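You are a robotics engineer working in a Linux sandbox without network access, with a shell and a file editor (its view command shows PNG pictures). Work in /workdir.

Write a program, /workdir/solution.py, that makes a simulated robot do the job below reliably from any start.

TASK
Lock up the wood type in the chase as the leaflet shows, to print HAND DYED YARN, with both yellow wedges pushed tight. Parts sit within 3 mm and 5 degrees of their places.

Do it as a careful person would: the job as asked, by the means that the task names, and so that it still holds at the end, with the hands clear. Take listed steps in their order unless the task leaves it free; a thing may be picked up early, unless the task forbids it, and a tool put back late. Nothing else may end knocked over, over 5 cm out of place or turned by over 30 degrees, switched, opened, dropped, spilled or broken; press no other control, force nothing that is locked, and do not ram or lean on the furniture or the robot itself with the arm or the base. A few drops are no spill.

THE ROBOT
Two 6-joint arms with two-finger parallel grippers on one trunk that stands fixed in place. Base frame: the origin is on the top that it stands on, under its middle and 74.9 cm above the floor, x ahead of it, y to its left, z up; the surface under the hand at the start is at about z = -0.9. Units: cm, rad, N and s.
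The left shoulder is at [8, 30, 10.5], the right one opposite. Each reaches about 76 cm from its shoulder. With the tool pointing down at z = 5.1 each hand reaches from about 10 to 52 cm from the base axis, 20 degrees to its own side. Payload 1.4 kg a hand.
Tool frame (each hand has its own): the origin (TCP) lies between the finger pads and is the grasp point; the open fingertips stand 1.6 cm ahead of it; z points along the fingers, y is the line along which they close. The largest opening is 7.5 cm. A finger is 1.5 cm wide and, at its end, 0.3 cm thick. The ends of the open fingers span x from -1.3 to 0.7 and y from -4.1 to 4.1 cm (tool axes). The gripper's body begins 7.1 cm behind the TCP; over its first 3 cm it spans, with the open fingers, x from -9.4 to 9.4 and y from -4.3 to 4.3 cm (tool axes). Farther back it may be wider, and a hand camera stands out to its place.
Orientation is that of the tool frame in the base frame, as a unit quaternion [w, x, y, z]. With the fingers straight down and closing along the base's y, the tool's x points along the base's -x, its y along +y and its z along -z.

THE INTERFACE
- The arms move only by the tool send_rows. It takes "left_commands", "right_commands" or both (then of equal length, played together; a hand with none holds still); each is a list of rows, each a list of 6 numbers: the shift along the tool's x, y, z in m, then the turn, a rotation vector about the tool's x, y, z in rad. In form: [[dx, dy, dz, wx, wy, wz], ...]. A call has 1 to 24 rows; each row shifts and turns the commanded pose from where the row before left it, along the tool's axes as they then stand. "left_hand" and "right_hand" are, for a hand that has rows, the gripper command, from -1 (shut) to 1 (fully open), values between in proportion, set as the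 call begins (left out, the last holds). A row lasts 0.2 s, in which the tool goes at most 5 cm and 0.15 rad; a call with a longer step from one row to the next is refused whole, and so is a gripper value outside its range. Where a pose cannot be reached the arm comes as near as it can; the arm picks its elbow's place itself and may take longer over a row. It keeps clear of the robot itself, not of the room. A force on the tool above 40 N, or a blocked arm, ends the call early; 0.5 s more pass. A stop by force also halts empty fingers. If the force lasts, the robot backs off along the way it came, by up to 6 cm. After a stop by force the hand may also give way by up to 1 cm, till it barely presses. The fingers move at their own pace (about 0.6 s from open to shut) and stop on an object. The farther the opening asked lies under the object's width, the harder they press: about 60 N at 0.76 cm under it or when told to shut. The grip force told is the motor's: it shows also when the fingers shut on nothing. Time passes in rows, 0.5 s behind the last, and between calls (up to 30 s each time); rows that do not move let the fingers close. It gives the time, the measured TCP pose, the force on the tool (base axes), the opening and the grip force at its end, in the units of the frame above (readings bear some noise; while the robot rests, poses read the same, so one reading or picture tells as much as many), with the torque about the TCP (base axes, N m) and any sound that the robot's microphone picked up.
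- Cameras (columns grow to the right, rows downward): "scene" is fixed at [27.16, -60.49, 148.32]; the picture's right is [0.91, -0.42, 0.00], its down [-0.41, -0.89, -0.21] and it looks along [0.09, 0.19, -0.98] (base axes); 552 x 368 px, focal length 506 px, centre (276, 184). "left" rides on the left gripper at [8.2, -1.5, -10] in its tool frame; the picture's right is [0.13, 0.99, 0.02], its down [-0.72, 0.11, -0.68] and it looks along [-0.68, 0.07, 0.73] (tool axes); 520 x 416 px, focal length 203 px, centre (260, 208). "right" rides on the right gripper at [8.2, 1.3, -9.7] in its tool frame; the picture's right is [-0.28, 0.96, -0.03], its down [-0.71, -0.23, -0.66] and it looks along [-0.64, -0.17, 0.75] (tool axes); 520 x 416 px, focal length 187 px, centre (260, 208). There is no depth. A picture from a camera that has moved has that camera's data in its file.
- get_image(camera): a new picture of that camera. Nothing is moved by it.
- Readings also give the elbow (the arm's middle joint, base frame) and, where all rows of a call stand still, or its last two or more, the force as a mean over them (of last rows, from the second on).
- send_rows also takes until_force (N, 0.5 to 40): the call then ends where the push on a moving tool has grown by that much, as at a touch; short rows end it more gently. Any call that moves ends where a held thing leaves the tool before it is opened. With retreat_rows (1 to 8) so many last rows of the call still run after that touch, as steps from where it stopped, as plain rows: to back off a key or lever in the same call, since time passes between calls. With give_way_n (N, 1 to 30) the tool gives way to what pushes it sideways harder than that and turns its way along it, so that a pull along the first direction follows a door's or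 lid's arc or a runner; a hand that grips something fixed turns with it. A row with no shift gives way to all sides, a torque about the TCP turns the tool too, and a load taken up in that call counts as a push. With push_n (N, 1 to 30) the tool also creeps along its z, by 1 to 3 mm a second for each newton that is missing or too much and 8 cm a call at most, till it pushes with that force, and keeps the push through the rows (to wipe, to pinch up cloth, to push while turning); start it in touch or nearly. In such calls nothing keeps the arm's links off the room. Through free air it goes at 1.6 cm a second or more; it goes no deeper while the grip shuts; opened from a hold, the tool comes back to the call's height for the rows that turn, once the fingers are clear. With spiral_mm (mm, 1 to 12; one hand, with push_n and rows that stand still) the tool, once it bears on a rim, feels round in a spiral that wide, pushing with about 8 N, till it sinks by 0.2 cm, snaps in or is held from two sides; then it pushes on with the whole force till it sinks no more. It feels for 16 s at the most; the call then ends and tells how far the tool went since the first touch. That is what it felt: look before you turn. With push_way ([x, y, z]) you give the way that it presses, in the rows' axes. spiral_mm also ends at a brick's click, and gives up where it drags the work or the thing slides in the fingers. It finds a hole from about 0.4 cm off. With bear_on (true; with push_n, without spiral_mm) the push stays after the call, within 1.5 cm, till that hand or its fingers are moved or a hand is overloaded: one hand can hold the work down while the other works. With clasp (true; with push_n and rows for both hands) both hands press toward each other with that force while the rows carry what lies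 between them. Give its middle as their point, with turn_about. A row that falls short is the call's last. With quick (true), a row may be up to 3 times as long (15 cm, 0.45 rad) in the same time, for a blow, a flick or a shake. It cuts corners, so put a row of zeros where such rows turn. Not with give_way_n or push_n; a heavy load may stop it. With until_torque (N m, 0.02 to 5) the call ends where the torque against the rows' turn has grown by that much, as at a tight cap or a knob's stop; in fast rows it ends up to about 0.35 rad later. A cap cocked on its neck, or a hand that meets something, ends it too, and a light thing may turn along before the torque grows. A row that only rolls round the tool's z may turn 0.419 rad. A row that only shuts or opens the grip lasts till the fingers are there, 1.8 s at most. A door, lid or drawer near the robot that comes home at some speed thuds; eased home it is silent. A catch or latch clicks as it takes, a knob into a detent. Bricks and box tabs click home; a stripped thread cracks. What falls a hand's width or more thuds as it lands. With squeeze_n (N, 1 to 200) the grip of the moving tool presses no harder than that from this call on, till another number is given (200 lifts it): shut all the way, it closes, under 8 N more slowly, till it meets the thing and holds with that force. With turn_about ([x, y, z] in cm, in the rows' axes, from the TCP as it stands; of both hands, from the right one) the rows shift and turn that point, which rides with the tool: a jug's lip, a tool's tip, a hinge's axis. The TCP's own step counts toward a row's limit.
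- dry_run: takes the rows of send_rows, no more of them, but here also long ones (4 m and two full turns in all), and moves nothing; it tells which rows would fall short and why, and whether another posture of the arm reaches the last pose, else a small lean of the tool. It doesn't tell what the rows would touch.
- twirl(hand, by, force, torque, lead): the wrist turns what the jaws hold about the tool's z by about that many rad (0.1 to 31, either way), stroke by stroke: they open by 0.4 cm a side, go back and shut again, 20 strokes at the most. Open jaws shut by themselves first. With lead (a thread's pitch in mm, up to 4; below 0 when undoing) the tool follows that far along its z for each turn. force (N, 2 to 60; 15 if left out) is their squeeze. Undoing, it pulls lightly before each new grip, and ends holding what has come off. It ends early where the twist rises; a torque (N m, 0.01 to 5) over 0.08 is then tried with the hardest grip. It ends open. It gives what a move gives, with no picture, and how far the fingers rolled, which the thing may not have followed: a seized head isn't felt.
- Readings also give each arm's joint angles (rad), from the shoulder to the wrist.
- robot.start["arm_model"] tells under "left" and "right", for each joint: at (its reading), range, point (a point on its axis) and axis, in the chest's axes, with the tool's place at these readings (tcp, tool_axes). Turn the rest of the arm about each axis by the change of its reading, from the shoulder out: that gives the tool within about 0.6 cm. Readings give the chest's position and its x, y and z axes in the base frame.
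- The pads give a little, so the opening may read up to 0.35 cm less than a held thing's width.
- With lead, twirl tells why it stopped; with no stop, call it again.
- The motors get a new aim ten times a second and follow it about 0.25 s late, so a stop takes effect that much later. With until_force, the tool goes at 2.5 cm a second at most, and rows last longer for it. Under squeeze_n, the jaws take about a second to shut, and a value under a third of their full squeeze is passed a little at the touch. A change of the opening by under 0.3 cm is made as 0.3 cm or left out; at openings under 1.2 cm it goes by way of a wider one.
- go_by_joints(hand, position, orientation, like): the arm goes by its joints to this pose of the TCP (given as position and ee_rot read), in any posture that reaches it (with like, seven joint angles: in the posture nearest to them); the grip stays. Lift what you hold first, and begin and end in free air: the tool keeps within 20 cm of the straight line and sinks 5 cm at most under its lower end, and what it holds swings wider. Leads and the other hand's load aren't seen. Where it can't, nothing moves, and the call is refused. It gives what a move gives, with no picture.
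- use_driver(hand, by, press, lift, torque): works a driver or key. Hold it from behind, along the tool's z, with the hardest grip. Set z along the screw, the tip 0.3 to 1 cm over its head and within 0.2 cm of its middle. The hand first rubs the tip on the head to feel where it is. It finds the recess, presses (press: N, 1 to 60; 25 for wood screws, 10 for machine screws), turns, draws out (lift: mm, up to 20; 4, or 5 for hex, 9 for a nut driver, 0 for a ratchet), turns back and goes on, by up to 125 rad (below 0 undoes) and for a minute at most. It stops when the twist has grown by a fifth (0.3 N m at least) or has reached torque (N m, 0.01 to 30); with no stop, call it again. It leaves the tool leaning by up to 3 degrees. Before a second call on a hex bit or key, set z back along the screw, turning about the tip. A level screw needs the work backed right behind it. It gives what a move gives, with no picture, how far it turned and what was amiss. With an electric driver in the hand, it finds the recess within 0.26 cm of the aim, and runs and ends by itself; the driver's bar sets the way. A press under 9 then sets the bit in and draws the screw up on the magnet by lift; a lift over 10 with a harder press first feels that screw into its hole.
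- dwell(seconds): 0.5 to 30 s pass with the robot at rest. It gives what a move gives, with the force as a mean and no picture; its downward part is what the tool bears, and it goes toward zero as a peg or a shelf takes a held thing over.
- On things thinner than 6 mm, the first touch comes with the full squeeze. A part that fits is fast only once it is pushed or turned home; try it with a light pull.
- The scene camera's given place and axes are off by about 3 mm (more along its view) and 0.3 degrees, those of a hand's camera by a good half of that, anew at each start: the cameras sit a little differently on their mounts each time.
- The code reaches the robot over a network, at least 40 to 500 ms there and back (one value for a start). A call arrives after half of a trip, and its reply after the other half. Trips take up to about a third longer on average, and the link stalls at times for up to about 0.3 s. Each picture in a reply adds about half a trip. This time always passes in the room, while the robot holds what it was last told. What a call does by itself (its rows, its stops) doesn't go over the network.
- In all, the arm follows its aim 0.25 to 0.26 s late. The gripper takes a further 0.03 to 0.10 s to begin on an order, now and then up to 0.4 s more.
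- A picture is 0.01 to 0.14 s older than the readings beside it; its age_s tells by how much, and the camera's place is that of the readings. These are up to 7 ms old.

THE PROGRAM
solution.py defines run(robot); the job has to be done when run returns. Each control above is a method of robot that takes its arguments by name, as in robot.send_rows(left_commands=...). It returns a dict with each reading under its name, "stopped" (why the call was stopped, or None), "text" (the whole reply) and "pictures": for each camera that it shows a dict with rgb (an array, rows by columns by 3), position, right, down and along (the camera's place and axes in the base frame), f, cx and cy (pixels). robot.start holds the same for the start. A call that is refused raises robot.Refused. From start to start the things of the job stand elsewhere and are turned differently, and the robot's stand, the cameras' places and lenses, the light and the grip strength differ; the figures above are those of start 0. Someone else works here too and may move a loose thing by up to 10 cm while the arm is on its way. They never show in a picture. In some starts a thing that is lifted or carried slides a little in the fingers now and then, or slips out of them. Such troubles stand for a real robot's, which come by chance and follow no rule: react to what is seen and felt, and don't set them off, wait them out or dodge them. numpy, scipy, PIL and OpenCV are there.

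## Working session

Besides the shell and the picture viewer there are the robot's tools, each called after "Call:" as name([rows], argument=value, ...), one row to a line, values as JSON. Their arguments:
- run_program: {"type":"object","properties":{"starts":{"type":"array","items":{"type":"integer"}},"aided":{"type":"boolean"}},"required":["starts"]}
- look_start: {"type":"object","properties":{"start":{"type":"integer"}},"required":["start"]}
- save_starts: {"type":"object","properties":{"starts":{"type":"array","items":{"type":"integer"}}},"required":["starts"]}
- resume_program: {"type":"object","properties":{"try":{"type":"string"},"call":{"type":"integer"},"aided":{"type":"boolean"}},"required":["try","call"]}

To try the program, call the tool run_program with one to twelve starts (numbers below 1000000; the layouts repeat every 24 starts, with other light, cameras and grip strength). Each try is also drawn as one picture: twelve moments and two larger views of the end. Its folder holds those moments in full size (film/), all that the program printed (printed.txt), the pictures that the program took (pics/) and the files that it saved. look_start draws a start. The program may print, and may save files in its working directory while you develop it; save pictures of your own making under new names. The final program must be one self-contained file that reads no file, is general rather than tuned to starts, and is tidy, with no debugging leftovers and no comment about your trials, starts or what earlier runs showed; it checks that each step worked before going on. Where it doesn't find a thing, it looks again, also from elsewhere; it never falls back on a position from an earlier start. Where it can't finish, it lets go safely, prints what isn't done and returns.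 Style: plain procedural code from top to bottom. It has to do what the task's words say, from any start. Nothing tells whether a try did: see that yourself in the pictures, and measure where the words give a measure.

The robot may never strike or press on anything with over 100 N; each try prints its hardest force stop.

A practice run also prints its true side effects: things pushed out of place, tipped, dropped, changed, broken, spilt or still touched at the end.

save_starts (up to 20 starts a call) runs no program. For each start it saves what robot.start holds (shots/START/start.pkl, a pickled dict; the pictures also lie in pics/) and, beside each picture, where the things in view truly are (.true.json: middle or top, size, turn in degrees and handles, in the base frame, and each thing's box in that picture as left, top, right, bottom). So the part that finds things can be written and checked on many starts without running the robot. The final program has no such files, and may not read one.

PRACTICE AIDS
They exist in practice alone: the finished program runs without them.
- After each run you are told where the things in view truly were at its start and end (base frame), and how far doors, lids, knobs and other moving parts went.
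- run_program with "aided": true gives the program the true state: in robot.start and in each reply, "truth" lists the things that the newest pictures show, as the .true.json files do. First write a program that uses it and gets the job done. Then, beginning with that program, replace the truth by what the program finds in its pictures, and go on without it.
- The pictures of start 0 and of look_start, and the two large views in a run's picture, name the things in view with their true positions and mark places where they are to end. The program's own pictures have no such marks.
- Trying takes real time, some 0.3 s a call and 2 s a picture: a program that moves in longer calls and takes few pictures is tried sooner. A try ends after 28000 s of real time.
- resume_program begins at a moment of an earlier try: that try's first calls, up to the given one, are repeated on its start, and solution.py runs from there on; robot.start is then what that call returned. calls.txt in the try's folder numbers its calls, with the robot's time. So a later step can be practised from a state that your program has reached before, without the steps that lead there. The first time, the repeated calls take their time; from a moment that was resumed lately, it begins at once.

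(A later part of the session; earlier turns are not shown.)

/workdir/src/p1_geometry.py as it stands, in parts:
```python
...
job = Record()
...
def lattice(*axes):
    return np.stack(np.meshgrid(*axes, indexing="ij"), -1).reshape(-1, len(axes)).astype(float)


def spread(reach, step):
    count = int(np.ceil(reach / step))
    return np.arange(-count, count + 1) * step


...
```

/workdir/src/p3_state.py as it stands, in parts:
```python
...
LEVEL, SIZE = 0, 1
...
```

```bash
cd /workdir && cat src/p9*.py; cat dev/k1.py dev/h.py dev/tail.py dev/build.py
```

```text
# ---------------------------------------------------------------- pushing parts home

def off_place(step):
    """How far a step's part is from its place, along the chase's axes: x, y and yaw."""
    off = spot_of(inverse(in_chase([*step.spot[:2], 0])) @ thing_frame(step.thing))
    return np.r_[off[:2], wrap(off[2] - step.spot[2], step.thing.shape.period)]


def plan_push(thing, way, distance, run_up):
    """The arm and the frame of its shut fingers as they touch a part, to push it one way over the table."""
    frame = thing_frame(thing)
    corners = footprint(thing.kind, spot_of(frame))
    side = (outward(corners) @ way).argmin()
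    inward, ends = -outward(corners)[side], corners[[side, (side + 1) % 4]]
    half = length(ends[1] - ends[0]) / 2
    face = shift(*ends.mean(0), frame[2, 3]) @ spin(2, np.arctan2(inward[1], inward[0]))
    yaw, lean, tilt, aside = lattice(np.arange(8) * np.pi / 4, [-0.3, -0.15, 0, 0.15, 0.3, 0.45, 0.6], spread(0.5, 0.17),
                                     spread(2, 1) * max(0.25, 0.22 * half)).T
    tools = spin(1, -lean) @ spin(0, tilt) @ spin(2, yaw) @ DOWN @ shift(0, 0, -1.5)
    balls = np.vstack([FINGER_BALLS, FINGER_BALLS * [1, -1, 1, 1]])
    points = apply(tools, balls[:, :3])
    lift = 0.55 - (points[..., 2] - balls[:, 3]).min(1)
    heights, fronts = points[..., 2] + lift[:, None], points[..., 0] + balls[:, 3]
    lead, tip_lead = (np.where(heights < top, fronts, -9).max(1) for top in (thing.shape.top * job.x[SIZE], 1.2))
    tools = face @ shift(-lead, aside, lift) @ tools
    awkward = (3 * (lead - tip_lead) + 2 * lean ** 2 + 3 * tilt ** 2 + 1.2 * abs(np.sin(2 * yaw))
               + 2 * (aside / max(half, 1)) ** 2)
    for failed in job.failed:
        awkward += 2 * np.exp(-abs(tools - failed).sum((1, 2)) / 2)
    plans = []
    for arm in job.arms:
        costs = awkward + strain(arm, None, shift(*(-run_up * way)) @ tools, 0) + 2 * (not arm.at_work)
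        fair = np.argsort(costs)[:150]
        costs = costs[fair] + 0.5 * strain(arm, thing, shift(*(distance * way)) @ tools[fair], 0)
        plans.append((costs.min(), arm, tools[fair[costs.argmin()]]))
        note("push plan", arm.name, costs.min(), np.c_[yaw, lean, tilt, aside][fair[costs.argmin()]]) if np.isfinite(costs.min()) else 0
    cost, arm, tool = min(plans, key=lambda plan: plan[0])
    if not np.isfinite(cost):
        raise Trouble(f"the fingers find no room beside the {thing.kind}")
    return arm, tool


def get_behind(thing, way, distance):
    """Brings shut fingers down behind a part. Returns the arm and its tool's frame where it will touch."""
    run_up = 0.4 if "taper" in thing.kind else 0.55
    arm, tool = plan_push(thing, way, distance, run_up)
    beside = inverse(thing_frame(thing)) @ tool
    travel(arm, reachable(arm, shift(*(-run_up * way), 2.8) @ tool), 0)
    look(arm)
    tool = thing_frame(thing) @ beside
    descend(arm, shift(*(-run_up * way), 2.2) @ tool, 0.15)
    glide(arm, shift(*(-run_up * way)) @ tool, within=0.25)
    return arm, tool


def back_off(arm, way):
    tool = shift(*(-0.4 * way)) @ tool_frame(arm)
    glide(arm, shift(0, 0, [0, HOVER]) @ tool, within=np.inf)


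def push_home(step, axis):
    """Pushes a part to the left wall (axis 0) or to the head (axis 1), and a little the other way too."""
    homeward = (thing_frame(job.chase)[:2, :2] * [-1, 1]).T
    way, distance = homeward[axis], max((off_place(step)[:2] * [1, -1])[axis], 0)
    arm, tool = get_behind(step.thing, way, distance)
    left = glide(arm, [tool, shift(*((distance + 0.7) * way + 0.35 * homeward[1 - axis])) @ tool], 0.35)
    note("pushed", axis, distance, left)
    back_off(arm, way)
    off = off_place(step) * [axis, 1 - axis, 0.2]
    job.x[step.thing.slot[:3]] += np.r_[thing_frame(job.chase)[:2, :2] @ (off - off_place(step))[:2], (off - off_place(step))[2]]
    loosen(step.thing, 0.2 + 0.2 * distance, 0.2 / length(step.thing.shape.outline).max())
    check_on(arm, step.thing)


STIFFNESS = np.array([80, 80, 80, 30, 10, 10]) * 100.0  # of the joints, N cm / rad


def press(arm, line, way, force):
    """Presses one way with a force, keeping to the line through a tool frame. Returns how far along the tips are."""
    tip = np.array([[0, 0, 1.3]])
    along = (apply(tool_frame(arm), tip) - apply(line, tip))[0, :2] @ way
    q = reachable(arm, shift(*(along * way)) @ line)
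    tips = apply(links(arm, np.vstack([q, q + 1e-4 * np.eye(6)]))[3], tip)[:, 0, :2] @ way
    levers = (tips[1:] - tips[0]) / 1e-4
    aim = q + arm.bias + force * levers / STIFFNESS + FRICTION_LAG * np.tanh(levers / 10) / 2
    send(arm, [*np.linspace(arm.aim, aim, 4)[1:], aim, aim])
    return (apply(tool_frame(arm), tip) - apply(line, tip))[0, :2] @ way


def drive_wedge(step, force):
    """Pushes a wedge along its wall until it goes no farther under a force."""
    place = in_chase(step.spot)
    way = place[:2, 0]
    distance = max((place - thing_frame(step.thing))[:2, 3] @ way, 0)
    arm, tool = get_behind(step.thing, way, distance)
    home = shift(*((place - thing_frame(step.thing)) @ [-2.15, 0, 0, 1])[:2]) @ tool
    glide(arm, [tool, shift(*(0.5 * way)) @ home], 0.4)
    for pressure in [*np.arange(3, force, 2), force, force]:
        along = press(arm, home, way, pressure)
        note("press", pressure, along, (inverse(home) @ tool_frame(arm))[:3, 3], LOG[-1]["r"].get(arm.name + "_mean force"))
    send(arm, np.linspace(arm.aim, arm.q, 5)[1:])
    back_off(arm, way)
    job.x[step.thing.slot[:3]] = spot_of(shift(*(along * way)) @ place)
    loosen(step.thing, 0.3, 0.05)
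    check_on(arm, step.thing)


# ---------------------------------------------------------------- the job

def check_on(arm, thing):
    """Looks at a thing, from elsewhere if need be. One that does not show is forgotten."""
    views = [look(arm)]
    while thing.seen != job.looks and len(views) < 3 and views[-1]:
        views.append(look_closely(job.x[thing.slot[:3]], views))
    if thing.seen != job.looks:
        job.last_seen[thing.kind] = job.x[thing.slot[:2]]
        forget(thing)
        raise Trouble(f"the {thing.kind} is gone")


def search_for(kind):
    """Looks for a part of a kind, first round where one was last seen and then all round the chase."""
    family = next(kinds for kinds in FAMILIES if kind in kinds)
    middle = job.x[job.chase.slot[:2]]
    for middle, radius, count in ((job.last_seen.get(kind, middle), 15, 5), (middle, 55, 24)):
        views = list(islice(sweep(middle, radius), count))
        take_stock(views, [family])
        go_over(views[-5:])
        if lacking(kind) <= 0:
            return


def leaflet_steps():
    """The parts in the leaflet's order, with their spots in the chase, whose head is at +y."""
    steps = []
    (left, foot), (right, head) = -INSIDE / 2, INSIDE / 2
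    y = head
    for line in LINES:
        if line != LINES[0]:
            steps.append(("strip", [left + 6.705, y - STRIP_WIDTH / 2, 0]))
            y -= STRIP_WIDTH
        x = left
        for letter in line:
            steps.append((letter, [x + LETTER_WIDTH[letter] / 2, y - LETTER_LENGTH / 2, 0]))
            x += LETTER_WIDTH[letter]
        y -= LETTER_LENGTH
    steps += [("dark taper", [x + 1.553, head - 7.475, -np.pi / 2]), ("red taper", [left + 6.68, y - 1.475, 0]),
              ("wedge", [right - 0.86, head - 7.475, np.pi / 2 - HALF_TAPER]),
              ("wedge", [left + 6.68, foot + 0.86, np.pi + HALF_TAPER])]
    return [Record(kind=kind, spot=np.array(spot), thing=None, landings=0, pushes=[0, 0]) for kind, spot in steps]


def fetch(step):
    """Takes up the handiest part for a step."""
    others = [other.thing for other in job.steps if other is not step]
    for _ in range(2):
        loose = [thing for thing in job.things if thing.kind == step.kind and not any(thing is other for other in others)]
        if loose:
            break
        search_for(step.kind)
    else:
        raise Trouble(f"no {step.kind} is to be seen")
    cost, arm, hold, thing = min(((*plan_pick(step, thing), thing) for thing in loose), key=lambda plan: plan[0])
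    if not np.isfinite(cost):
        raise Trouble(f"the {step.kind} cannot be taken")
    note("fetch", step.kind, job.x[thing.slot[:3]], arm.name, cost, "at", hold[:3, 3], "z", hold[:3, 2], "y", hold[:3, 1])
    step.thing, step.pushes = thing, [0, 0]
    take_up(arm, thing, hold)


def advance(step):
    """Does the next thing that a step needs. True when it needs nothing more."""
    thing = step.thing
    if thing and thing.holder:
        arm = thing.holder
        deliver(step, thing)
        check_on(arm, thing)
        return False
    off = off_place(step) if any(thing is other for other in job.things) else np.full(3, np.inf)
    note("off", step.kind, off * [1, 1, 57.3])
    if abs(off[2]) > 0.4 or length(off[:2]) > (7.5 if step.kind == "wedge" else 2.6) or not job.x[thing.slot[3]]:
        fetch(step)
    elif step.kind == "wedge":
        if step.pushes[0]:
            return True
        drive_wedge(step, 3)
        step.pushes[0] += 1
    else:
        gaps = off[:2] * [1, -1] + abs(off[2]) - np.interp(step.pushes, [0, 1, 3], [0.15, 0.22, 0.35])
        if gaps.max() < 0:
            return True
        step.pushes[gaps.argmax()] += 1
        push_home(step, gaps.argmax())
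    return False


def regroup(trouble):
    """After a trouble, gets the hands clear and checks on whatever is in doubt."""
    note("TROUBLE", trouble)
    for arm in job.arms:
        if arm.held and arm.gap < 0.4:
            thing = arm.held
            let_go(thing)
            loosen(thing, 1.5, 0.3)
            thing.misses = 9
        recover(arm)
        if tool_frame(arm)[2, 3] < job.x[LEVEL] + HOVER + 1:
            rise(arm, job.x[LEVEL] + HOVER + 2.5 - tool_frame(arm)[2, 3])
    for thing in job.things:
        if thing.misses > 2 and not any(arm.held for arm in job.arms):
            check_on(max(job.arms, key=lambda arm: arm.at_work), thing)


def carry_out(step):
    trouble = None
    for _ in range(24):
        try:
            if trouble:
                regroup(trouble)
            trouble = None
            if advance(step):
                return
        except Trouble as new_trouble:
            trouble = new_trouble
    raise Trouble(f"the {step.kind} is not in its place: {trouble}")


def lock_up():
    job.ground = np.vstack([job.x[thing.slot[:2]] for thing in job.things] + FEET)
    job.steps, job.failed, job.last_seen = leaflet_steps(), [], {}
    for step in job.steps:
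        carry_out(step)
    for step in job.steps[-2:]:
        drive_wedge(step, 8)
    for step in job.steps:
        note("end", step.kind, off_place(step) * [1, 1, 57.3])
    for arm in job.arms:
        park(arm)


def run(robot):
    begin(robot)
    survey()
    lock_up()
# the plan on a kinematic stub, from surveyed states
exec(open('dev/h.py').read())
import traceback
LOG=[dict(r={})]; V=os.environ.get('V')
def look(arm):
    job.looks+=1
    for t in job.things: t.seen=job.looks
    return Record(frame=np.eye(4))
def note(*a):
    if V: print(*[f"{v:.2f}" if isinstance(v, float) else v for v in a]) if a[0] not in('descend','touch','in hand','grip','end','press') else 0
    elif a[0]=='fetch': print(f' {a[1][:4]}{a[3][0]}{a[4]:.1f}',end='')
    elif a[0]=='relay': print('>',end='')
    elif a[0]=='drag': print(' DRAG',end='')
    elif a[0]=='push plan' and a[2]>2 and job.arms[a[1]=='right'].at_work: print(f'(p{a[2]:.1f})',end='')
    elif a[0]=='TROUBLE':
        print(f'[{a[1]}]',end=''); job.n+=1
        if job.n>3: raise KeyError
class S(Stub):
    def gap(s,arm,g):
        if g<.1:
            for t in job.things:
                h=inverse(thing_frame(t))@tool_frame(arm)
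                if t is not job.chase and distance_to(solids_of(t)[0],apply(tool_frame(arm),np.array([[0,0,1.3]])))[0]<0: return float(grip_widths(t,h))
        return g
co=carry_out
carry_out=lambda st: co(st) if sum(t.kind==st.kind for t in job.things)>sum(s.kind==st.kind and s.thing is not None for s in job.steps) else print(' no',st.kind,end='')
for n in sys.argv[1:]:
    f=glob.glob(f'/tmp/j_*start{n}.pkl')[0]; vars(job).update(vars(pickle.load(open(f,'rb')))); job.robot=S(load(f[7:-4])[0]); job.n=0; t0=time.time()
    for a in job.arms: job.robot.setq(a,a.q); a.at_work=a is job.views[-1].arm
    print(n,end=':')
    try: lock_up()
    except (KeyError,Trouble): pass
    except Exception as e: print(traceback.format_exc()[-500:] if all(s.thing for s in job.steps) or not job.steps[-3].thing else '',end='')
    print(' calls',job.robot.calls,'rows',job.robot.rows,'%.0fs'%(time.time()-t0))
import os; os.environ['OMP_NUM_THREADS']='1'; os.environ['OPENBLAS_NUM_THREADS']='1'
import glob,pickle,time,sys,json
sys.path.insert(0,'/workdir/dev')
from u import grid,truth
for _f in sorted(glob.glob('/workdir/src/p*.py')): exec(compile(open(_f).read(),_f,'exec'))
np.set_printoptions(precision=2,suppress=True,linewidth=170)
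def kind_of(t): return t['name'][7].upper() if 'letter' in t['name'] else dict(i='chase',f='strip',d='dark taper',r='red taper',w='wedge')[t['name'][0]]
YAW0={'dark taper':180}
def true_things(layout,L=()):
    T={}
    for t in [t for l in L for t in l['r'].get('truth',[])]+[t for s in range(layout%24,60,24) for c in('scene','left','right') for t in json.load(open(f'/workdir/shots/{s}/pics/000_{c}.true.json'))['things']]:
        if not any(k[0]==t['name'] and np.hypot(k[1]-t['centre'][0],k[2]-t['centre'][1])<.5 for k in T): T[(t['name'],*t['centre'][:2])]=t
    T=list(T.values()); c=[t for t in T if 'chase' in t['name']][0]; s=sum(c['size'][:2])/42.38
    z=np.mean([[t['foot_top_z'][0],t['foot_top_z'][1]-SHAPES[kind_of(t)].top*s,t['centre'][2]-SHAPES[kind_of(t)].top*s/2] for t in T])
    return [(kind_of(t),np.r_[t['centre'][:2],np.radians(t['yaw']+YAW0.get(kind_of(t),0))]) for t in T],s,z
def fake(start):
    job.x=np.zeros(0); job.cov=np.zeros((0,0)); job.things=[]; new_states([-.4,1],[.6,.05])
    job.arms=[new_arm('left',1,start),new_arm('right',-1,start)]; job.scene_bracket=new_errors([.3,.3,.005,.5,.005,.005]); job.fixtures=np.zeros((0,6,4)); job.looks=0
RUNS=[('008_start24',24),('008_start5',5),('008_start17',17),('005_start13',13),('004_start3',3)]
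def rgbof(flat): return np.clip((np.exp(flat.image[...,:3])-.12)*255*flat.image[...,3:],0,255).astype(np.uint8)
def overlay(view,k=1.5,rot=True):
    im=cv2.resize(view.rgb,None,fx=k,fy=k,interpolation=cv2.INTER_CUBIC)
    im[cv2.resize(cv2.morphologyEx(view.image[...,3],cv2.MORPH_GRADIENT,np.ones((2,2))),im.shape[1::-1])>.4]=(0,0,255)
    for t in job.things:
        fr=shape_frame(t); p,sh=edges_in_view(view,t.shape,fr,t)
        for u in pixels(view,inverse(camera_frame(view))@fr,p[sh]):
            if abs(u).max()<3000: cv2.circle(im,tuple(np.round(((u+.5)*k-.5)*16).astype(int)),10,(0,255,0) if t.seen==job.looks else (0,200,255),-1,cv2.LINE_AA,4)
    return np.ascontiguousarray(im[::-1,::-1]) if rot else im
def note(*a): print(*[f"{v:.2f}" if isinstance(v, float) else v for v in a])
def load(run):
    st,L=pickle.load(open(glob.glob(f'/workdir/runs/{run}')[0]+'/log.pkl','rb')); return st,L
def pic(l):
    k,p=next(iter(l['r']['pictures'].items())); return {**p,'rgb':cv2.imdecode(p['rgb'],1)}
class Stub:
    """kinematics only"""
    class Refused(Exception): pass
    def __init__(s,start): s.start=start; s.r={k:v for k,v in start.items()}; s.r.update(stopped=None,text=''); s.rows=0; s.calls=0
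    def setq(s,arm,q): s.r[arm.name+'_joint angles']=[-arm.side*q[0],q[1],0,q[2],q[3],np.pi/2+arm.side*q[4],arm.side*q[5]]
    def get_image(s,camera): return dict(pictures={camera:s.start['pictures'][camera]},text='')
    def send_rows(s,**kw):
        s.calls+=1
        for arm in job.arms:
            if arm.name+'_commands' in kw:
                T=links(arm,arm.aim)[3]; rows=np.array(kw[arm.name+'_commands']); s.rows+=len(rows)
                assert len(rows)<=24 and length(rows[:,:3]).max()<.05 and length(rows[:,3:]).max()<.15 and np.isfinite(rows).all()
                for r in rows:
                    S=shift(*r[:3]*100); S[:3,:3]=Rotation.from_rotvec(r[3:]).as_matrix(); T=T@S
                s.setq(arm,solve_joints(arm,T))
                if arm.name+'_hand' in kw: s.r[arm.name+'_finger_gap']=s.gap(arm,3.75*(kw[arm.name+'_hand']+1))
        return dict(s.r)
    def gap(s,arm,g): return g
def truths(L,upto=None):
    """latest true spot of everything, from an aided log"""
    T=[]
    for l in L[:upto]:
        for t in l.get('r',{}).get('truth',[]):
            k=kind_of(t); sp=np.r_[t['centre'][:2],np.radians(t['yaw']+YAW0.get(k,0))]
            if not any(k==a and length((sp-b)[:2])<.3 for a,b in T): T.append((k,sp))
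    return T
def logged_views(L):
    for l in L:
        if 'r' not in l: continue
        if l['name']!='get_image':
            if 'right_joint angles' in l['r']: take_readings(l['r'])
        elif l['kw']['camera']!='scene': yield new_view(pic(l),job.arms[l['kw']['camera']=='right'])
def nearest(T,kind,spot):
    k,sp=min(T,key=lambda t:length((t[1]-spot)[:2])); d=spot-sp; d[2]=np.degrees(wrap(d[2],SHAPES[k].period)); return k,d
def colour_map(views,mid,R=52,res=4,marks=True):
    P=lattice(spread(R,1/res)[::-1],spread(R,1/res),[0])[:,[1,0,2]]+[*mid,job.x[LEVEL]+2]; n=int(np.sqrt(len(P))); S=np.zeros((len(P),3)); W=np.zeros(len(P))+1e-6; G=np.zeros(len(P))
    for v in views:
        uv=pixels(v,inverse(v.frame),P); r=v.frame[:3,3]-P; g=v.f*r[:,2]/(r**2).sum(1)*(sample(v.image,uv)[:,3]>.99); w=g**4; S+=sample(v.rgb,uv)*w[:,None]; W+=w; G=np.maximum(G,g)
    im=(S/W[:,None]*np.where(G>4,1,.6)[:,None]).reshape(n,n,3).astype(np.uint8).copy()
    for t in job.things if marks else []:
        p=(apply(shape_frame(t),np.c_[t.shape.outline,np.zeros(4)])[:,:2]-mid)*[res,-res]+n//2; cv2.polylines(im,[(p*16).astype(np.int32)],True,(0,255,0),1,cv2.LINE_AA,4); cv2.putText(im,t.kind[:2],tuple(p.max(0).astype(int)),0,.35,(0,255,255))
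    return im


# ======== development only
import pickle, time, traceback
np.set_printoptions(precision=2, suppress=True, linewidth=200, legacy="1.25")
LOG, NOTES = [], []
def note(*a):
    NOTES.append(f"{len(LOG)} " + " ".join(f"{v:.2f}" if isinstance(v, float) else str(v) for v in a))
class Logged:
    def __init__(s, robot): s.robot, s.start, s.Refused = robot, robot.start, robot.Refused
    def __getattr__(s, name):
        def call(**kw):
            try: r = getattr(s.robot, name)(**kw)
            except s.Refused as e:
                LOG.append(dict(name=name, kw=kw, refused=str(e))); note("REFUSED", name, e); raise
            c = dict(r); c["pictures"] = {k: {**p, "rgb": cv2.imencode(".png", p["rgb"])[1]} for k, p in r.get("pictures", {}).items()}
            LOG.append(dict(name=name, kw=kw, r=c, x=job.x.copy(), things=[(t.kind, t.slot, thing_frame(t), bool(t.holder)) for t in job.things]))
            if r.get("stopped") or "out of reach" in r["text"]: note("STOP", r["stopped"], r["text"][-420:].replace("\n", " "))
            return r
        return call
plain_run = globals().get("run")
def run(robot):
    t0, c0 = time.time(), time.process_time()
    try: (globals().get("main") or plain_run)(Logged(robot))
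    except Exception as e: print("CRASH", repr(e)[:200]); note(traceback.format_exc())
    finally:
        print("calls", len(LOG), "real %.0f cpu %.0f" % (time.time() - t0, time.process_time() - c0))
        pickle.dump((dict(robot.start), LOG), open("log.pkl", "wb")); open("notes.txt", "w").write("\n".join(NOTES) + "\n")
"""build.py [dev|final] [extra dev file]"""
import sys,glob,re
src=''.join(open(f).read() for f in sorted(glob.glob('/workdir/src/p*.py')))
if sys.argv[1]=='final':
    src=''.join(l for l in src.splitlines(True) if not l.lstrip().startswith('note(') and not l.rstrip().endswith('# dev'))
else:
    src+=open('/workdir/dev/tail.py').read()+''.join(open(f).read() for f in sys.argv[2:])
compile(src,'solution.py','exec'); open('/workdir/solution.py','w').write(src); print(len(src.splitlines()),'lines')
```

```bash
cd /workdir && ls v runs && ls runs/016* | head -30; ls /tmp/j_*
```

```text
runs:
002_start1
004_start3
005_start13
007_start27
008_start17
008_start24
008_start36
008_start5
009_start0
009_start24
009_start48
010_start0
010_start24
011_start0
012_start0
013_start0
013_start2
014_start0
014_start2
014_start7
015_start12
016_start28
016_start29
016_start33
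016_start38
016_start43
016_start44
016_start46
016_start47

v:
a.png
b.png
m0.png
m12.png
m18.png
m24.png
m30.png
m6.png
runs/016_start28:
calls.txt
film
film.png
log.pkl
notes.txt
pics
printed.txt
solution.py

runs/016_start29:
calls.txt
film
film.png
log.pkl
notes.txt
pics
printed.txt
solution.py

runs/016_start33:
calls.txt
film
film.png
log.pkl
notes.txt
pics
printed.txt
solution.py

/tmp/j_014_start0.pkl
/tmp/j_014_start2.pkl
/tmp/j_014_start7.pkl
/tmp/j_015_start12.pkl
/tmp/j_016_start28.pkl
/tmp/j_016_start29.pkl
/tmp/j_016_start33.pkl
/tmp/j_016_start38.pkl
/tmp/j_016_start43.pkl
/tmp/j_016_start44.pkl
/tmp/j_016_start46.pkl
/tmp/j_016_start47.pkl
```

View /workdir/start0/pics/000_scene.png

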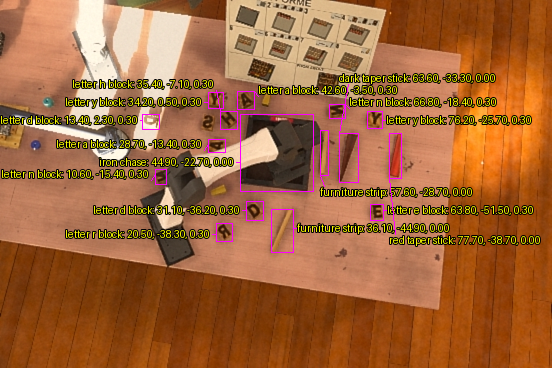

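```bash
cd /workdir && python - <<'E'
import re
p='src/p9_forme.py'; s=open(p).read()
s=s.replace('''    yaw, lean, tilt, aside = lattice(np.arange(8) * np.pi / 4, [-0.3, -0.15, 0, 0.15, 0.3, 0.45, 0.6], spread(0.5, 0.17),
                                     spread(2, 1) * max(0.25, 0.22 * half)).T
''','''    yaw, lean, tilt, aside, height = lattice(np.arange(8) * np.pi / 4, [-0.3, -0.15, 0, 0.15, 0.3, 0.45, 0.6],
                                             spread(0.5, 0.17), spread(2, 1) * max(0.25, 0.22 * half),
                                             [0.55, 0.95, 1.35] if "taper" in thing.kind else [0.55]).T
''')
s=s.replace("lift = 0.55 - (points","lift = height * job.x[SIZE] - (points")
s=s.replace("for top in (thing.shape.top * job.x[SIZE], 1.2))","for top in (thing.shape.top * job.x[SIZE], height[:, None] + 0.65))")
s=s.replace("3 * (lead - tip_lead) +","3 * np.maximum(lead - tip_lead, 0) + 5 * (height - 0.55) ** 2 +")
s=s.replace('run_up = 0.4 if "taper"','run_up = 0.3 if "taper"')
open(p,'w').write(s)
E
V=1 python dev/k1.py 29 | tail -32
```

```text
fetch dark taper [ 28.64 -27.91   2.42] right 3.46 at [ 1.72 -0.66  2.3 ] z [-0.13 -0.09 -0.99] y [-0.08 -0.99  0.1 ]
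deliver [1.4]
off dark taper [0.86 0.2  6.02]
push plan right 4.31 [ 4.71  0.15 -0.34  3.27]
pushed 0 0.86 [0. 0. 0.]
off dark taper [0.  0.2 1.2]
off red taper [inf inf inf]
fetch red taper [ 39.19 -53.19  -0.35] right 2.15 at [2.87 0.78 2.15] z [ 0.  0. -1.] y [-0.08  1.    0.  ]
deliver [1.3]
off red taper [-0.18 -0.75 -5.78]
push plan right 2.79 [ 4.71  0.15  0.   -2.92]
pushed 1 0.75 [-0. -0. -0.]
off red taper [-0.18  0.   -1.16]
off wedge [inf inf inf]
fetch wedge [21.63 -3.26  2.68] right 1.11 at [0.   0.21 2.46] z [-0.   -0.24 -0.97] y [ 1. -0.  0.]
deliver [0.81]
off wedge [-0.5 -6.2  0. ]
push plan right 1.51 [0.   0.45 0.   0.  ]
off wedge [0.3  3.56 0.  ]
off wedge [inf inf inf]
fetch wedge [ 60.71 -17.9   -1.38] right 5.16 at [-0.   -0.42  2.43] z [ 0.    0.46 -0.89] y [-1.  0.  0.]
deliver [inf]
relay [ 56.14 -29.73  -0.24] 2.53
off wedge [  20.05   11.6  -151.21]
fetch wedge [ 56.14 -29.73  -0.24] right 2.28 at [-0.09  0.21  2.71] z [ 0.1  -0.24 -0.97] y [ 1.  -0.   0.1]
deliver [0.48]
off wedge [6.2 0.5 0. ]
push plan right 1.77 [ 4.71  0.15 -0.51 -0.25]
off wedge [-3.94 -0.33  0.  ]
push plan right 1.83 [0.   0.45 0.   0.  ]
push plan right 1.50 [3.14 0.3  0.   0.  ]
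 calls 452 rows 4640 20s
```

```bash
cd /workdir && python dev/build.py dev
```

```text
1824 lines
```

Call:
run_program(starts=[28,29], aided=true)

```text
start 28: the program ran to its end; ended at 766 s after 312 calls; force stops 0; side effects: none; picture: runs/017_start28/film.png
truly, at the start (base frame, cm): iron chase middle [37.7, -16.8, 0.3], turned -56.0 degrees; letter d block middle [39.6, -40.7, 0.6], turned 141.0 degrees; letter n block middle [13.9, -21.4, 0.6], turned -109.0 degrees; letter a block middle [9.4, -14.4, 0.6], turned -11.0 degrees; letter h block middle [50.3, -46.5, 0.6], turned -64.0 degrees; furniture strip middle [36.5, -35.6, 0.3], turned -137.0 degrees; letter d block middle [74.6, -26.3, 0.6], turned -84.0 degrees; letter e block middle [33.5, 4.9, 0.6], turned 146.0 degrees; letter y block middle [19.3, -7.5, 0.6], turned 15.0 degrees; letter d block middle [12.1, -0.9, 0.6], turned 28.0 degrees; furniture strip middle [58.1, -57.7, 0.3], turned 136.0 degrees; letter n block middle [21.9, 16.0, 0.6], turned -3.0 degrees; letter r block middle [57.6, -41.8, 0.6], turned 2.0 degrees; letter a block middle [37.6, 13.4, 0.6], turned 139.0 degrees; dark taper stick middle [58.1, -32.8, 0.3], turned -39.0 degrees; red taper stick middle [69.6, -39.6, 0.3], turned -155.0 degrees
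truly, at the end (base frame, cm): iron chase middle [37.7, -16.8, 0.3], turned -56.0 degrees; letter d block middle [35.3, -10.3, 1.1], turned -56.0 degrees; letter n block middle [13.9, -21.4, 0.6], turned -109.0 degrees; letter a block middle [43.5, -12.7, 1.1], turned -56.0 degrees; letter h block middle [45.4, -15.6, 1.1], turned -56.0 degrees; furniture strip middle [40.3, -12.9, 0.8], turned 124.0 degrees; letter d block middle [74.6, -26.3, 0.6], turned -84.0 degrees; letter e block middle [37.1, -12.9, 1.1], turned -56.0 degrees; letter y block middle [38.9, -15.6, 1.1], turned -57.0 degrees; letter d block middle [39.8, -7.3, 1.1], turned -56.0 degrees; furniture strip middle [58.1, -57.7, 0.3], turned 136.0 degrees; letter n block middle [41.6, -10.0, 1.1], turned 124.0 degrees; letter r block middle [57.6, -41.8, 0.6], turned 2.0 degrees; letter a block middle [37.6, 13.4, 0.6], turned 139.0 degrees; letter y block middle [-5.5, -8.2, 0.6], turned -131.0 degrees; dark taper stick middle [58.1, -32.8, 0.3], turned -39.0 degrees
CRASH Trouble('the D is not in its place: the D cannot be taken')
calls 312 real 628 cpu 95

start 29: the program ran to its end; ended at 2082 s after 867 calls; force stops 0; side effects: none; picture: runs/017_start29/film.png
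truly, at the start (base frame, cm): iron chase middle [41.0, -18.7, 0.1], turned -47.0 degrees; letter d block middle [46.5, -2.7, 0.4], turned -48.0 degrees; letter n block middle [37.1, 10.6, 0.4], turned -148.0 degrees; letter a block middle [63.0, -35.8, 0.4], turned -165.0 degrees; letter h block middle [65.1, -54.7, 0.4], turned 98.0 degrees; furniture strip middle [51.0, -42.0, 0.1], turned -121.0 degrees; letter d block middle [9.0, -9.0, 0.4], turned -161.0 degrees; letter e block middle [-2.6, -10.8, 0.4], turned 145.0 degrees; letter y block middle [37.5, 2.3, 0.4], turned 128.0 degrees; letter d block middle [64.6, -28.7, 0.4], turned 109.0 degrees; furniture strip middle [43.4, -40.2, 0.1], turned -104.0 degrees; letter n block middle [25.5, -37.4, 0.4], turned -165.0 degrees; letter a block middle [22.2, -12.3, 0.4], turned 24.0 degrees; letter y block middle [31.7, -5.7, 0.4], turned -26.0 degrees; dark taper stick middle [28.2, -27.8, 0.1], turned -41.0 degrees; red taper stick middle [38.6, -53.1, 0.1], turned -20.0 degrees
truly, at the end (base frame, cm): iron chase middle [41.0, -18.7, 0.1], turned -47.0 degrees; letter d block middle [37.7, -12.6, 0.9], turned -47.0 degrees; letter n block middle [33.7, -16.1, 0.9], turned -47.0 degrees; letter a block middle [37.9, -20.7, 0.9], turned -47.0 degrees; letter h block middle [48.3, -16.3, 0.9], turned 133.0 degrees; furniture strip middle [43.0, -14.4, 0.6], turned -47.0 degrees; letter d block middle [41.6, -8.9, 0.9], turned -47.0 degrees; letter e block middle [39.8, -14.8, 0.9], turned -47.0 degrees; letter y block middle [42.0, -17.3, 0.9], turned -47.0 degrees; letter d block middle [44.4, -19.8, 0.9], turned -47.0 degrees; furniture strip middle [39.1, -18.0, 0.6], turned 133.0 degrees; letter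 n block middle [43.8, -11.3, 0.9], turned 133.0 degrees; letter r block middle [35.8, -18.3, 0.9], turned -47.0 degrees; letter a block middle [46.1, -13.8, 0.9], turned -47.0 degrees; letter y block middle [40.3, -23.3, 0.9], turned -47.0 degrees; dark taper stick middle [46.6, -22.1, 0.6], turned 43.0 degrees
calls 867 real 1709 cpu 116
```

View /workdir/runs/017_start29/film.png

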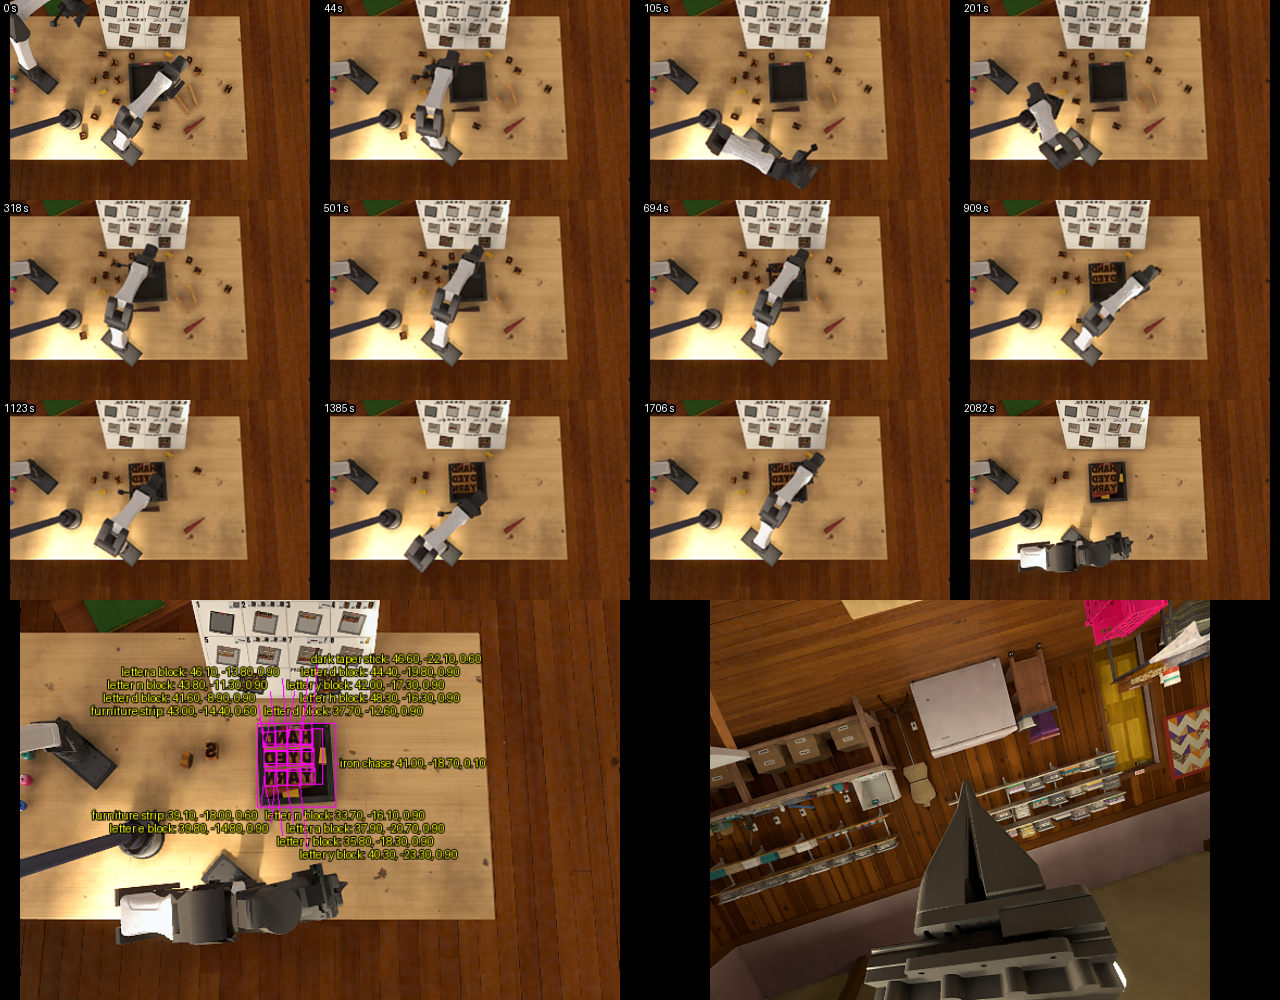

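```bash
cd /workdir; grep -v -E "descend|push plan" runs/017_start29/notes.txt | cut -c1-150 | awk 'NR<42 || NR>150'
```

```text
3 leaflet [55.25 -6.    5.39  1.05] chase [ 40.99 -19.1 ]
48 leaflet [55.5  -5.7   5.39  1.04] chase [ 41.44 -18.5    5.46] [-0.65  0.98]
48 stock 20 [] []
48 things chase:0.87 D:0.84 D:0.84 D:0.79 Y:0.73 Y:0.69 H:0.74 N:0.66 A:0.68 R:0.69 E:0.62 N:0.63 A:0.57 S:0.53 dark taper:0.67 red taper:0.80 strip:0
48 off D [inf inf inf]
48 fetch D [ 9.37 -9.04 -2.81] right 0.03 at [ 0.   -0.    2.15] z [-0.  0. -1.] y [-0. -1.  0.]
54 grip D 4.09 4.03
55 deliver [0.]
58 in hand True 0.74 [-0.   -0.    0.01  0.01  0.    0.  ]
60 in hand True 0.73 [-0.   -0.    0.02  0.01  0.    0.  ]
63 touch [-0.14  0.14  0.02]
64 touch [-0.16  0.06 -0.24]
68 off D [ 0.07 -1.24 -0.77]
75 pushed 1 1.24 [ 0.49  0.41 -0.  ]
77 off D [ 0.13 -0.07 -0.37]
77 off N [inf inf inf]
77 fetch N [ 26.03 -37.43   0.25] right 0.02 at [-0.    0.    2.15] z [ 0.  0. -1.] y [0. 1. 0.]
85 grip N 4.10 4.03
86 deliver [0.5  4.62]
88 in hand True 0.49 [ 0.2  -0.    0.01 -0.06 -0.    0.03]
90 in hand True 0.48 [ 0.21  0.01  0.01 -0.08 -0.01  0.05]
93 touch [-0.33  0.27 -0.16]
94 touch [-0.3   0.18 -0.24]
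98 off N [ 0.14 -1.22 -2.75]
103 pushed 1 1.22 [0.56 0.27 0.  ]
105 off N [ 0.2  -0.08 -0.83]
110 pushed 0 0.20 [-0.2   0.49  0.18]
112 off N [ 0.   -0.11  0.16]
112 off A [inf inf inf]
112 fetch A [ 22.66 -12.24   0.43] right 0.02 at [-0.    0.    2.15] z [ 0.  0. -1.] y [0. 1. 0.]
118 grip A 4.09 4.03
119 deliver [0.]
121 in hand False 0.63 [0. 0. 0. 0. 0. 0.]
123 in hand False 0.63 [0. 0. 0. 0. 0. 0.]
128 touch [-0.22  0.2   0.02]
129 touch [-0.23  0.07 -0.2 ]
133 off A [ 0.14 -1.11 -0.58]
138 pushed 1 1.11 [ 0.48  0.43 -0.05]
140 off A [ 0.1  -0.02  0.28]
140 off H [inf inf inf]
140 fetch H [ 65.78 -54.56   1.72] right 8.55 at [0.07 1.19 2.26] z [-0.08 -0.66 -0.75] y [ 1.  -0.  -0.1]
446 off A [inf inf inf]
446 fetch A [ 63.62 -35.53  -2.87] right 5.56 at [ 0.62 -0.    2.18] z [-0.46  0.   -0.89] y [-0. -1.  0.]
453 grip A 4.09 4.03
454 deliver [inf]
454 relay [ 53.89 -37.64  -2.16] 4.25
456 in hand False 0.61 [0. 0. 0. 0. 0. 0.]
461 in hand False 0.61 [0. 0. 0. 0. 0. 0.]
464 touch [-0.1   0.04 -0.3 ]
468 off A [ 23.27  -0.36 -76.69]
468 fetch A [ 53.92 -37.75  -2.16] right 1.17 at [0.11 0.   2.19] z [-0.12  0.   -0.99] y [0. 1. 0.]
475 grip A 4.09 4.03
476 deliver [0.83]
478 in hand False 0.71 [0. 0. 0. 0. 0. 0.]
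480 in hand True 0.41 [ 0.17  0.    0.01  0.01 -0.    0.  ]
483 touch [-0.39  0.15 -0.02]
484 touch [-0.25  0.16 -0.19]
488 off A [ 0.17 -1.06 -0.62]
493 pushed 1 1.06 [ 0.64  0.36 -0.08]
495 off A [ 0.13 -0.03 -0.22]
495 off Y [inf inf inf]
495 fetch Y [32.06 -5.71 -0.45] right 0.81 at [-0.    0.    2.15] z [ 0.  0. -1.] y [0. 1. 0.]
501 grip Y 4.09 4.03
502 deliver [0.81]
504 in hand False 0.65 [0. 0. 0. 0. 0. 0.]
508 in hand False 0.65 [0. 0. 0. 0. 0. 0.]
511 touch [-0.35  0.23 -0.18]
512 touch [-0.29  0.18 -0.48]
516 off Y [ 0.26 -1.25 -0.54]
521 pushed 1 1.25 [ 0.47  0.29 -0.01]
523 off Y [ 0.17 -0.09  0.08]
528 pushed 0 0.17 [-0.27  0.62  0.16]
530 off Y [ 0.16 -0.04  0.7 ]
530 off dark taper [inf inf inf]
530 fetch dark taper [ 28.69 -27.9    2.43] right 6.35 at [ 1.61 -0.65  2.26] z [-0.01 -0.1  -1.  ] y [-0.08 -0.99  0.1 ]
537 grip dark taper 1.60 1.65
538 deliver [inf]
538 relay [ 27.74 -28.73   2.63] 6.55
540 in hand False 0.76 [0. 0. 0. 0. 0. 0.]
543 in hand False 0.76 [0. 0. 0. 0. 0. 0.]
546 touch [ 0.14  0.04 -0.13]
550 off dark taper [ -8.21 -18.85 -73.05]
550 fetch dark taper [ 27.61 -28.7    2.62] right 6.77 at [ 1.61 -0.65  2.26] z [-0.01 -0.1  -1.  ] y [-0.08 -0.99  0.1 ]
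556 grip dark taper 1.60 1.68
557 deliver [inf]
557 relay [ 34.87 -32.46   2.41] 7.51
559 in hand False 0.79 [0. 0. 0. 0. 0. 0.]
561 in hand False 0.79 [0. 0. 0. 0. 0. 0.]
566 touch [ 0.02  0.07 -0.18]
570 off dark taper [ -0.46 -16.16 -85.86]
570 fetch dark taper [ 34.86 -32.54   2.39] right 7.08 at [ 1.61 -0.65  2.26] z [-0.01 -0.1  -1.  ] y [-0.08 -0.99  0.1 ]
576 grip dark taper 1.60 1.68
577 deliver [inf]
577 relay [ 31.24 -34.74   1.59] 7.75
579 in hand False 0.75 [0. 0. 0. 0. 0. 0.]
584 in hand False 0.75 [0. 0. 0. 0. 0. 0.]
591 touch [-0.04  0.01 -0.26]
595 off dark taper [  -1.22  -20.34 -132.4 ]
595 fetch dark taper [ 31.28 -34.82   1.58] right 7.22 at [ 1.61 -0.65  2.26] z [-0.01 -0.1  -1.  ] y [-0.08 -0.99  0.1 ]
601 grip dark taper 1.60 1.68
602 deliver [inf]
602 relay [ 31.24 -34.53  -1.53] 7.20
605 in hand False 0.75 [0. 0. 0. 0. 0. 0.]
607 in hand False 0.75 [0. 0. 0. 0. 0. 0.]
611 touch [ 0.12 -0.03 -0.17]
615 off dark taper [ -1.6  -20.2   49.08]
615 fetch dark taper [ 31.13 -34.47  -1.54] right 7.00 at [ 1.61 -0.65  2.26] z [-0.01 -0.1  -1.  ] y [-0.08 -0.99  0.1 ]
621 grip dark taper 1.60 1.65
622 deliver [5.25]
622 relay [ 31.21 -32.88   2.02] 7.42
625 in hand False 0.77 [0. 0. 0. 0. 0. 0.]
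628 in hand False 0.77 [0. 0. 0. 0. 0. 0.]
631 touch [-0.01  0.03 -0.15]
635 off dark taper [  -2.7   -19.13 -107.88]
635 fetch dark taper [ 31.16 -32.95   2.01] right 7.06 at [ 1.61 -0.65  2.26] z [-0.01 -0.1  -1.  ] y [-0.08 -0.99  0.1 ]
641 grip dark taper 1.60 1.65
642 deliver [5.36]
642 relay [ 28.02 -31.4   -1.41] 7.82
645 in hand False 0.80 [0. 0. 0. 0. 0. 0.]
648 in hand False 0.80 [0. 0. 0. 0. 0. 0.]
651 touch [ 0.04  0.01 -0.22]
655 off dark taper [ -6.04 -20.4   55.71]
655 fetch dark taper [ 27.97 -31.42  -1.42] right 6.52 at [ 1.61 -0.65  2.26] z [-0.01 -0.1  -1.  ] y [-0.08 -0.99  0.1 ]
661 grip dark taper 1.60 1.65
662 deliver [inf]
662 relay [ 26.48 -28.62  -1.3 ] 7.22
663 STOP stopped in row 7 (right hand): the held thing left the tool; the commanded pose is now the measured one  right_finger_gap: 0.0 right_gripper_
663 TROUBLE stopped in row 7 (right hand): the held thing left the tool; the commanded pose is now the measured one
665 off dark taper [ -7.95 -20.05  76.56]
665 fetch dark taper [ 26.92 -29.8   -1.06] right 6.06 at [ 1.61 -0.65  2.26] z [-0.01 -0.1  -1.  ] y [-0.08 -0.99  0.1 ]
671 grip dark taper 1.60 1.68
672 STOP stopped in row 7 (right hand): the held thing left the tool; the commanded pose is now the measured one right_finger_gap: 0.0 right_gripper_f
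672 TROUBLE stopped in row 7 (right hand): the held thing left the tool; the commanded pose is now the measured one
674 off dark taper [ -7.24 -20.24  77.58]
674 fetch dark taper [ 27.25 -30.46  -1.04] right 5.63 at [ 1.61 -0.65  2.26] z [-0.01 -0.1  -1.  ] y [-0.08 -0.99  0.1 ]
680 grip dark taper 1.60 1.68
681 deliver [3.21]
683 in hand False 0.79 [0. 0. 0. 0. 0. 0.]
690 in hand False 0.79 [0. 0. 0. 0. 0. 0.]
694 touch [0.01 0.08 0.21]
695 touch [0.09 0.06 0.02]
696 touch [ 0.14  0.11 -0.16]
697 touch [ 0.01  0.11 -0.25]
701 off dark taper [ 0.83 -0.08  5.14]
706 pushed 0 0.83 [-0.24  0.28  0.  ]
710 off dark taper [-0.45 -0.01  0.41]
710 off red taper [inf inf inf]
710 fetch red taper [ 39.21 -53.15  -0.35] right 4.27 at [2.76 0.69 2.29] z [ 0.11  0.11 -0.99] y [-0.08  0.99  0.1 ]
716 grip red taper 1.38 1.29
717 deliver [2.11]
719 in hand False 0.84 [0. 0. 0. 0. 0. 0.]
721 in hand False 0.84 [0. 0. 0. 0. 0. 0.]
725 touch [ 0.16 -0.03  0.15]
726 touch [0.15 0.05 0.18]
727 touch [-0.38  0.28 -0.03]
728 touch [-0.31  0.23 -0.14]
732 off red taper [ 0.38 -0.69 -5.1 ]
737 pushed 1 0.69 [ 0.37  0.27 -0.13]
739 off red taper [ 0.34 -0.08 -0.16]
746 pushed 0 0.34 [-0.2   0.48 -0.05]
748 off red taper [ 0.16 -0.01 -0.22]
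748 off wedge [inf inf inf]
748 fetch wedge [21.69 -3.27  2.67] right 0.35 at [0.   0.41 2.46] z [-0.   -0.24 -0.97] y [ 1. -0.  0.]
755 grip wedge 4.20 4.17
756 deliver [0.]
759 in hand True 0.79 [-0.   -0.05  0.   -0.    0.   -0.  ]
761 in hand True 0.80 [-0.   -0.05  0.   -0.01  0.01 -0.  ]
764 touch [-0.17  0.04 -0.24]
768 off wedge [-0.44 -6.17  0.49]
775 press 3 -0.01 [ 0.09  0.02 -0.17] [2.31, -1.17, -0.16]
776 press 3 -0.01 [ 0.09  0.02 -0.17] [-0.1, -1.48, -0.28]
779 off wedge [ 0.09 -0.23 -0.04]
779 off wedge [inf inf inf]
779 fetch wedge [ 60.66 -17.9   -1.37] right 5.35 at [-0.   -0.42  2.43] z [ 0.    0.46 -0.89] y [-1.  0.  0.]
789 grip wedge 4.20 4.17
790 deliver [inf]
790 relay [ 25.52 -22.74   0.2 ] 3.28
793 in hand True 0.75 [-0.    0.05 -0.   -0.03 -0.   -0.  ]
795 in hand True 0.75 [-0.01  0.09 -0.   -0.05 -0.   -0.  ]
799 touch [ 0.06 -0.01 -0.16]
803 off wedge [  -5.94   -6.18 -126.3 ]
803 fetch wedge [ 25.43 -22.77   0.2 ] right 1.69 at [0.   0.21 2.46] z [-0.   -0.24 -0.97] y [ 1. -0.  0.]
815 grip wedge 4.20 4.20
816 deliver [3.53]
819 in hand True 0.67 [-0.   -0.    0.   -0.03 -0.    0.  ]
821 in hand True 0.74 [-0.01 -0.02 -0.   -0.04 -0.    0.  ]
824 touch [-0.13 -0.04 -0.37]
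828 off wedge [6.23 0.91 0.93]
835 press 3 -0.18 [-0.27 -0.16 -0.04] [-1.82, -0.94, 0.11]
836 press 3 -0.13 [-0.3  -0.11 -0.02] [-0.43, -1.63, 0.12]
839 off wedge [0.29 0.14 0.1 ]
845 press 3 -0.14 [ 0.16 -0.13 -0.08] [1.2, -0.47, -0.61]
846 press 5 -0.12 [ 0.2  -0.11 -0.06] [-0.74, -2.63, -0.98]
847 press 7 -0.05 [ 0.17 -0.04 -0.09] [-2.61, -3.15, -0.86]
848 press 8 0.04 [ 0.16  0.05 -0.13] [-2.53, -3.73, -1.03]
849 press 8 0.08 [ 0.16  0.1  -0.16] [-2.93, -3.7, -1.54]
858 press 3 -0.18 [-0.16  0.04 -0.12] [-1.74, -1.72, 1.37]
859 press 5 -0.09 [-0.08  0.03 -0.13] [1.17, -3.73, 0.87]
860 press 7 -0.02 [-0.02  0.02 -0.15] [2.27, -5.52, 1.08]
861 press 8 -0.00 [ 0.    0.09 -0.14] [4.32, -6.23, 4.75]
862 press 8 0.06 [ 0.06  0.08 -0.16] [3.04, -5.59, 2.97]
865 end D [ 0.06 -0.09  0.51]
865 end N [ 0.09 -0.06 -0.12]
865 end A [ 0.1  -0.08  0.61]
865 end H [ 0.09 -0.09  0.16]
865 end strip [ 0.08 -0.01 -0.09]
865 end D [ 0.07 -0.08  0.11]
865 end E [ 0.06 -0.07 -0.04]
865 end Y [ 0.08 -0.08 -0.06]
865 end D [ 0.07 -0.08  0.67]
865 end strip [0.09 0.01 0.19]
865 end N [ 0.04 -0.09 -0.14]
865 end R [ 0.06 -0.08 -0.03]
865 end A [ 0.09 -0.06  0.39]
865 end Y [ 0.11 -0.09  0.02]
865 end dark taper [-0.41  0.09  0.88]
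865 end red taper [ 0.22 -0.09 -0.35]
865 end wedge [ 0.11 -0.16  0.64]
865 end wedge [ 0.28 -0.03 -0.16]
```

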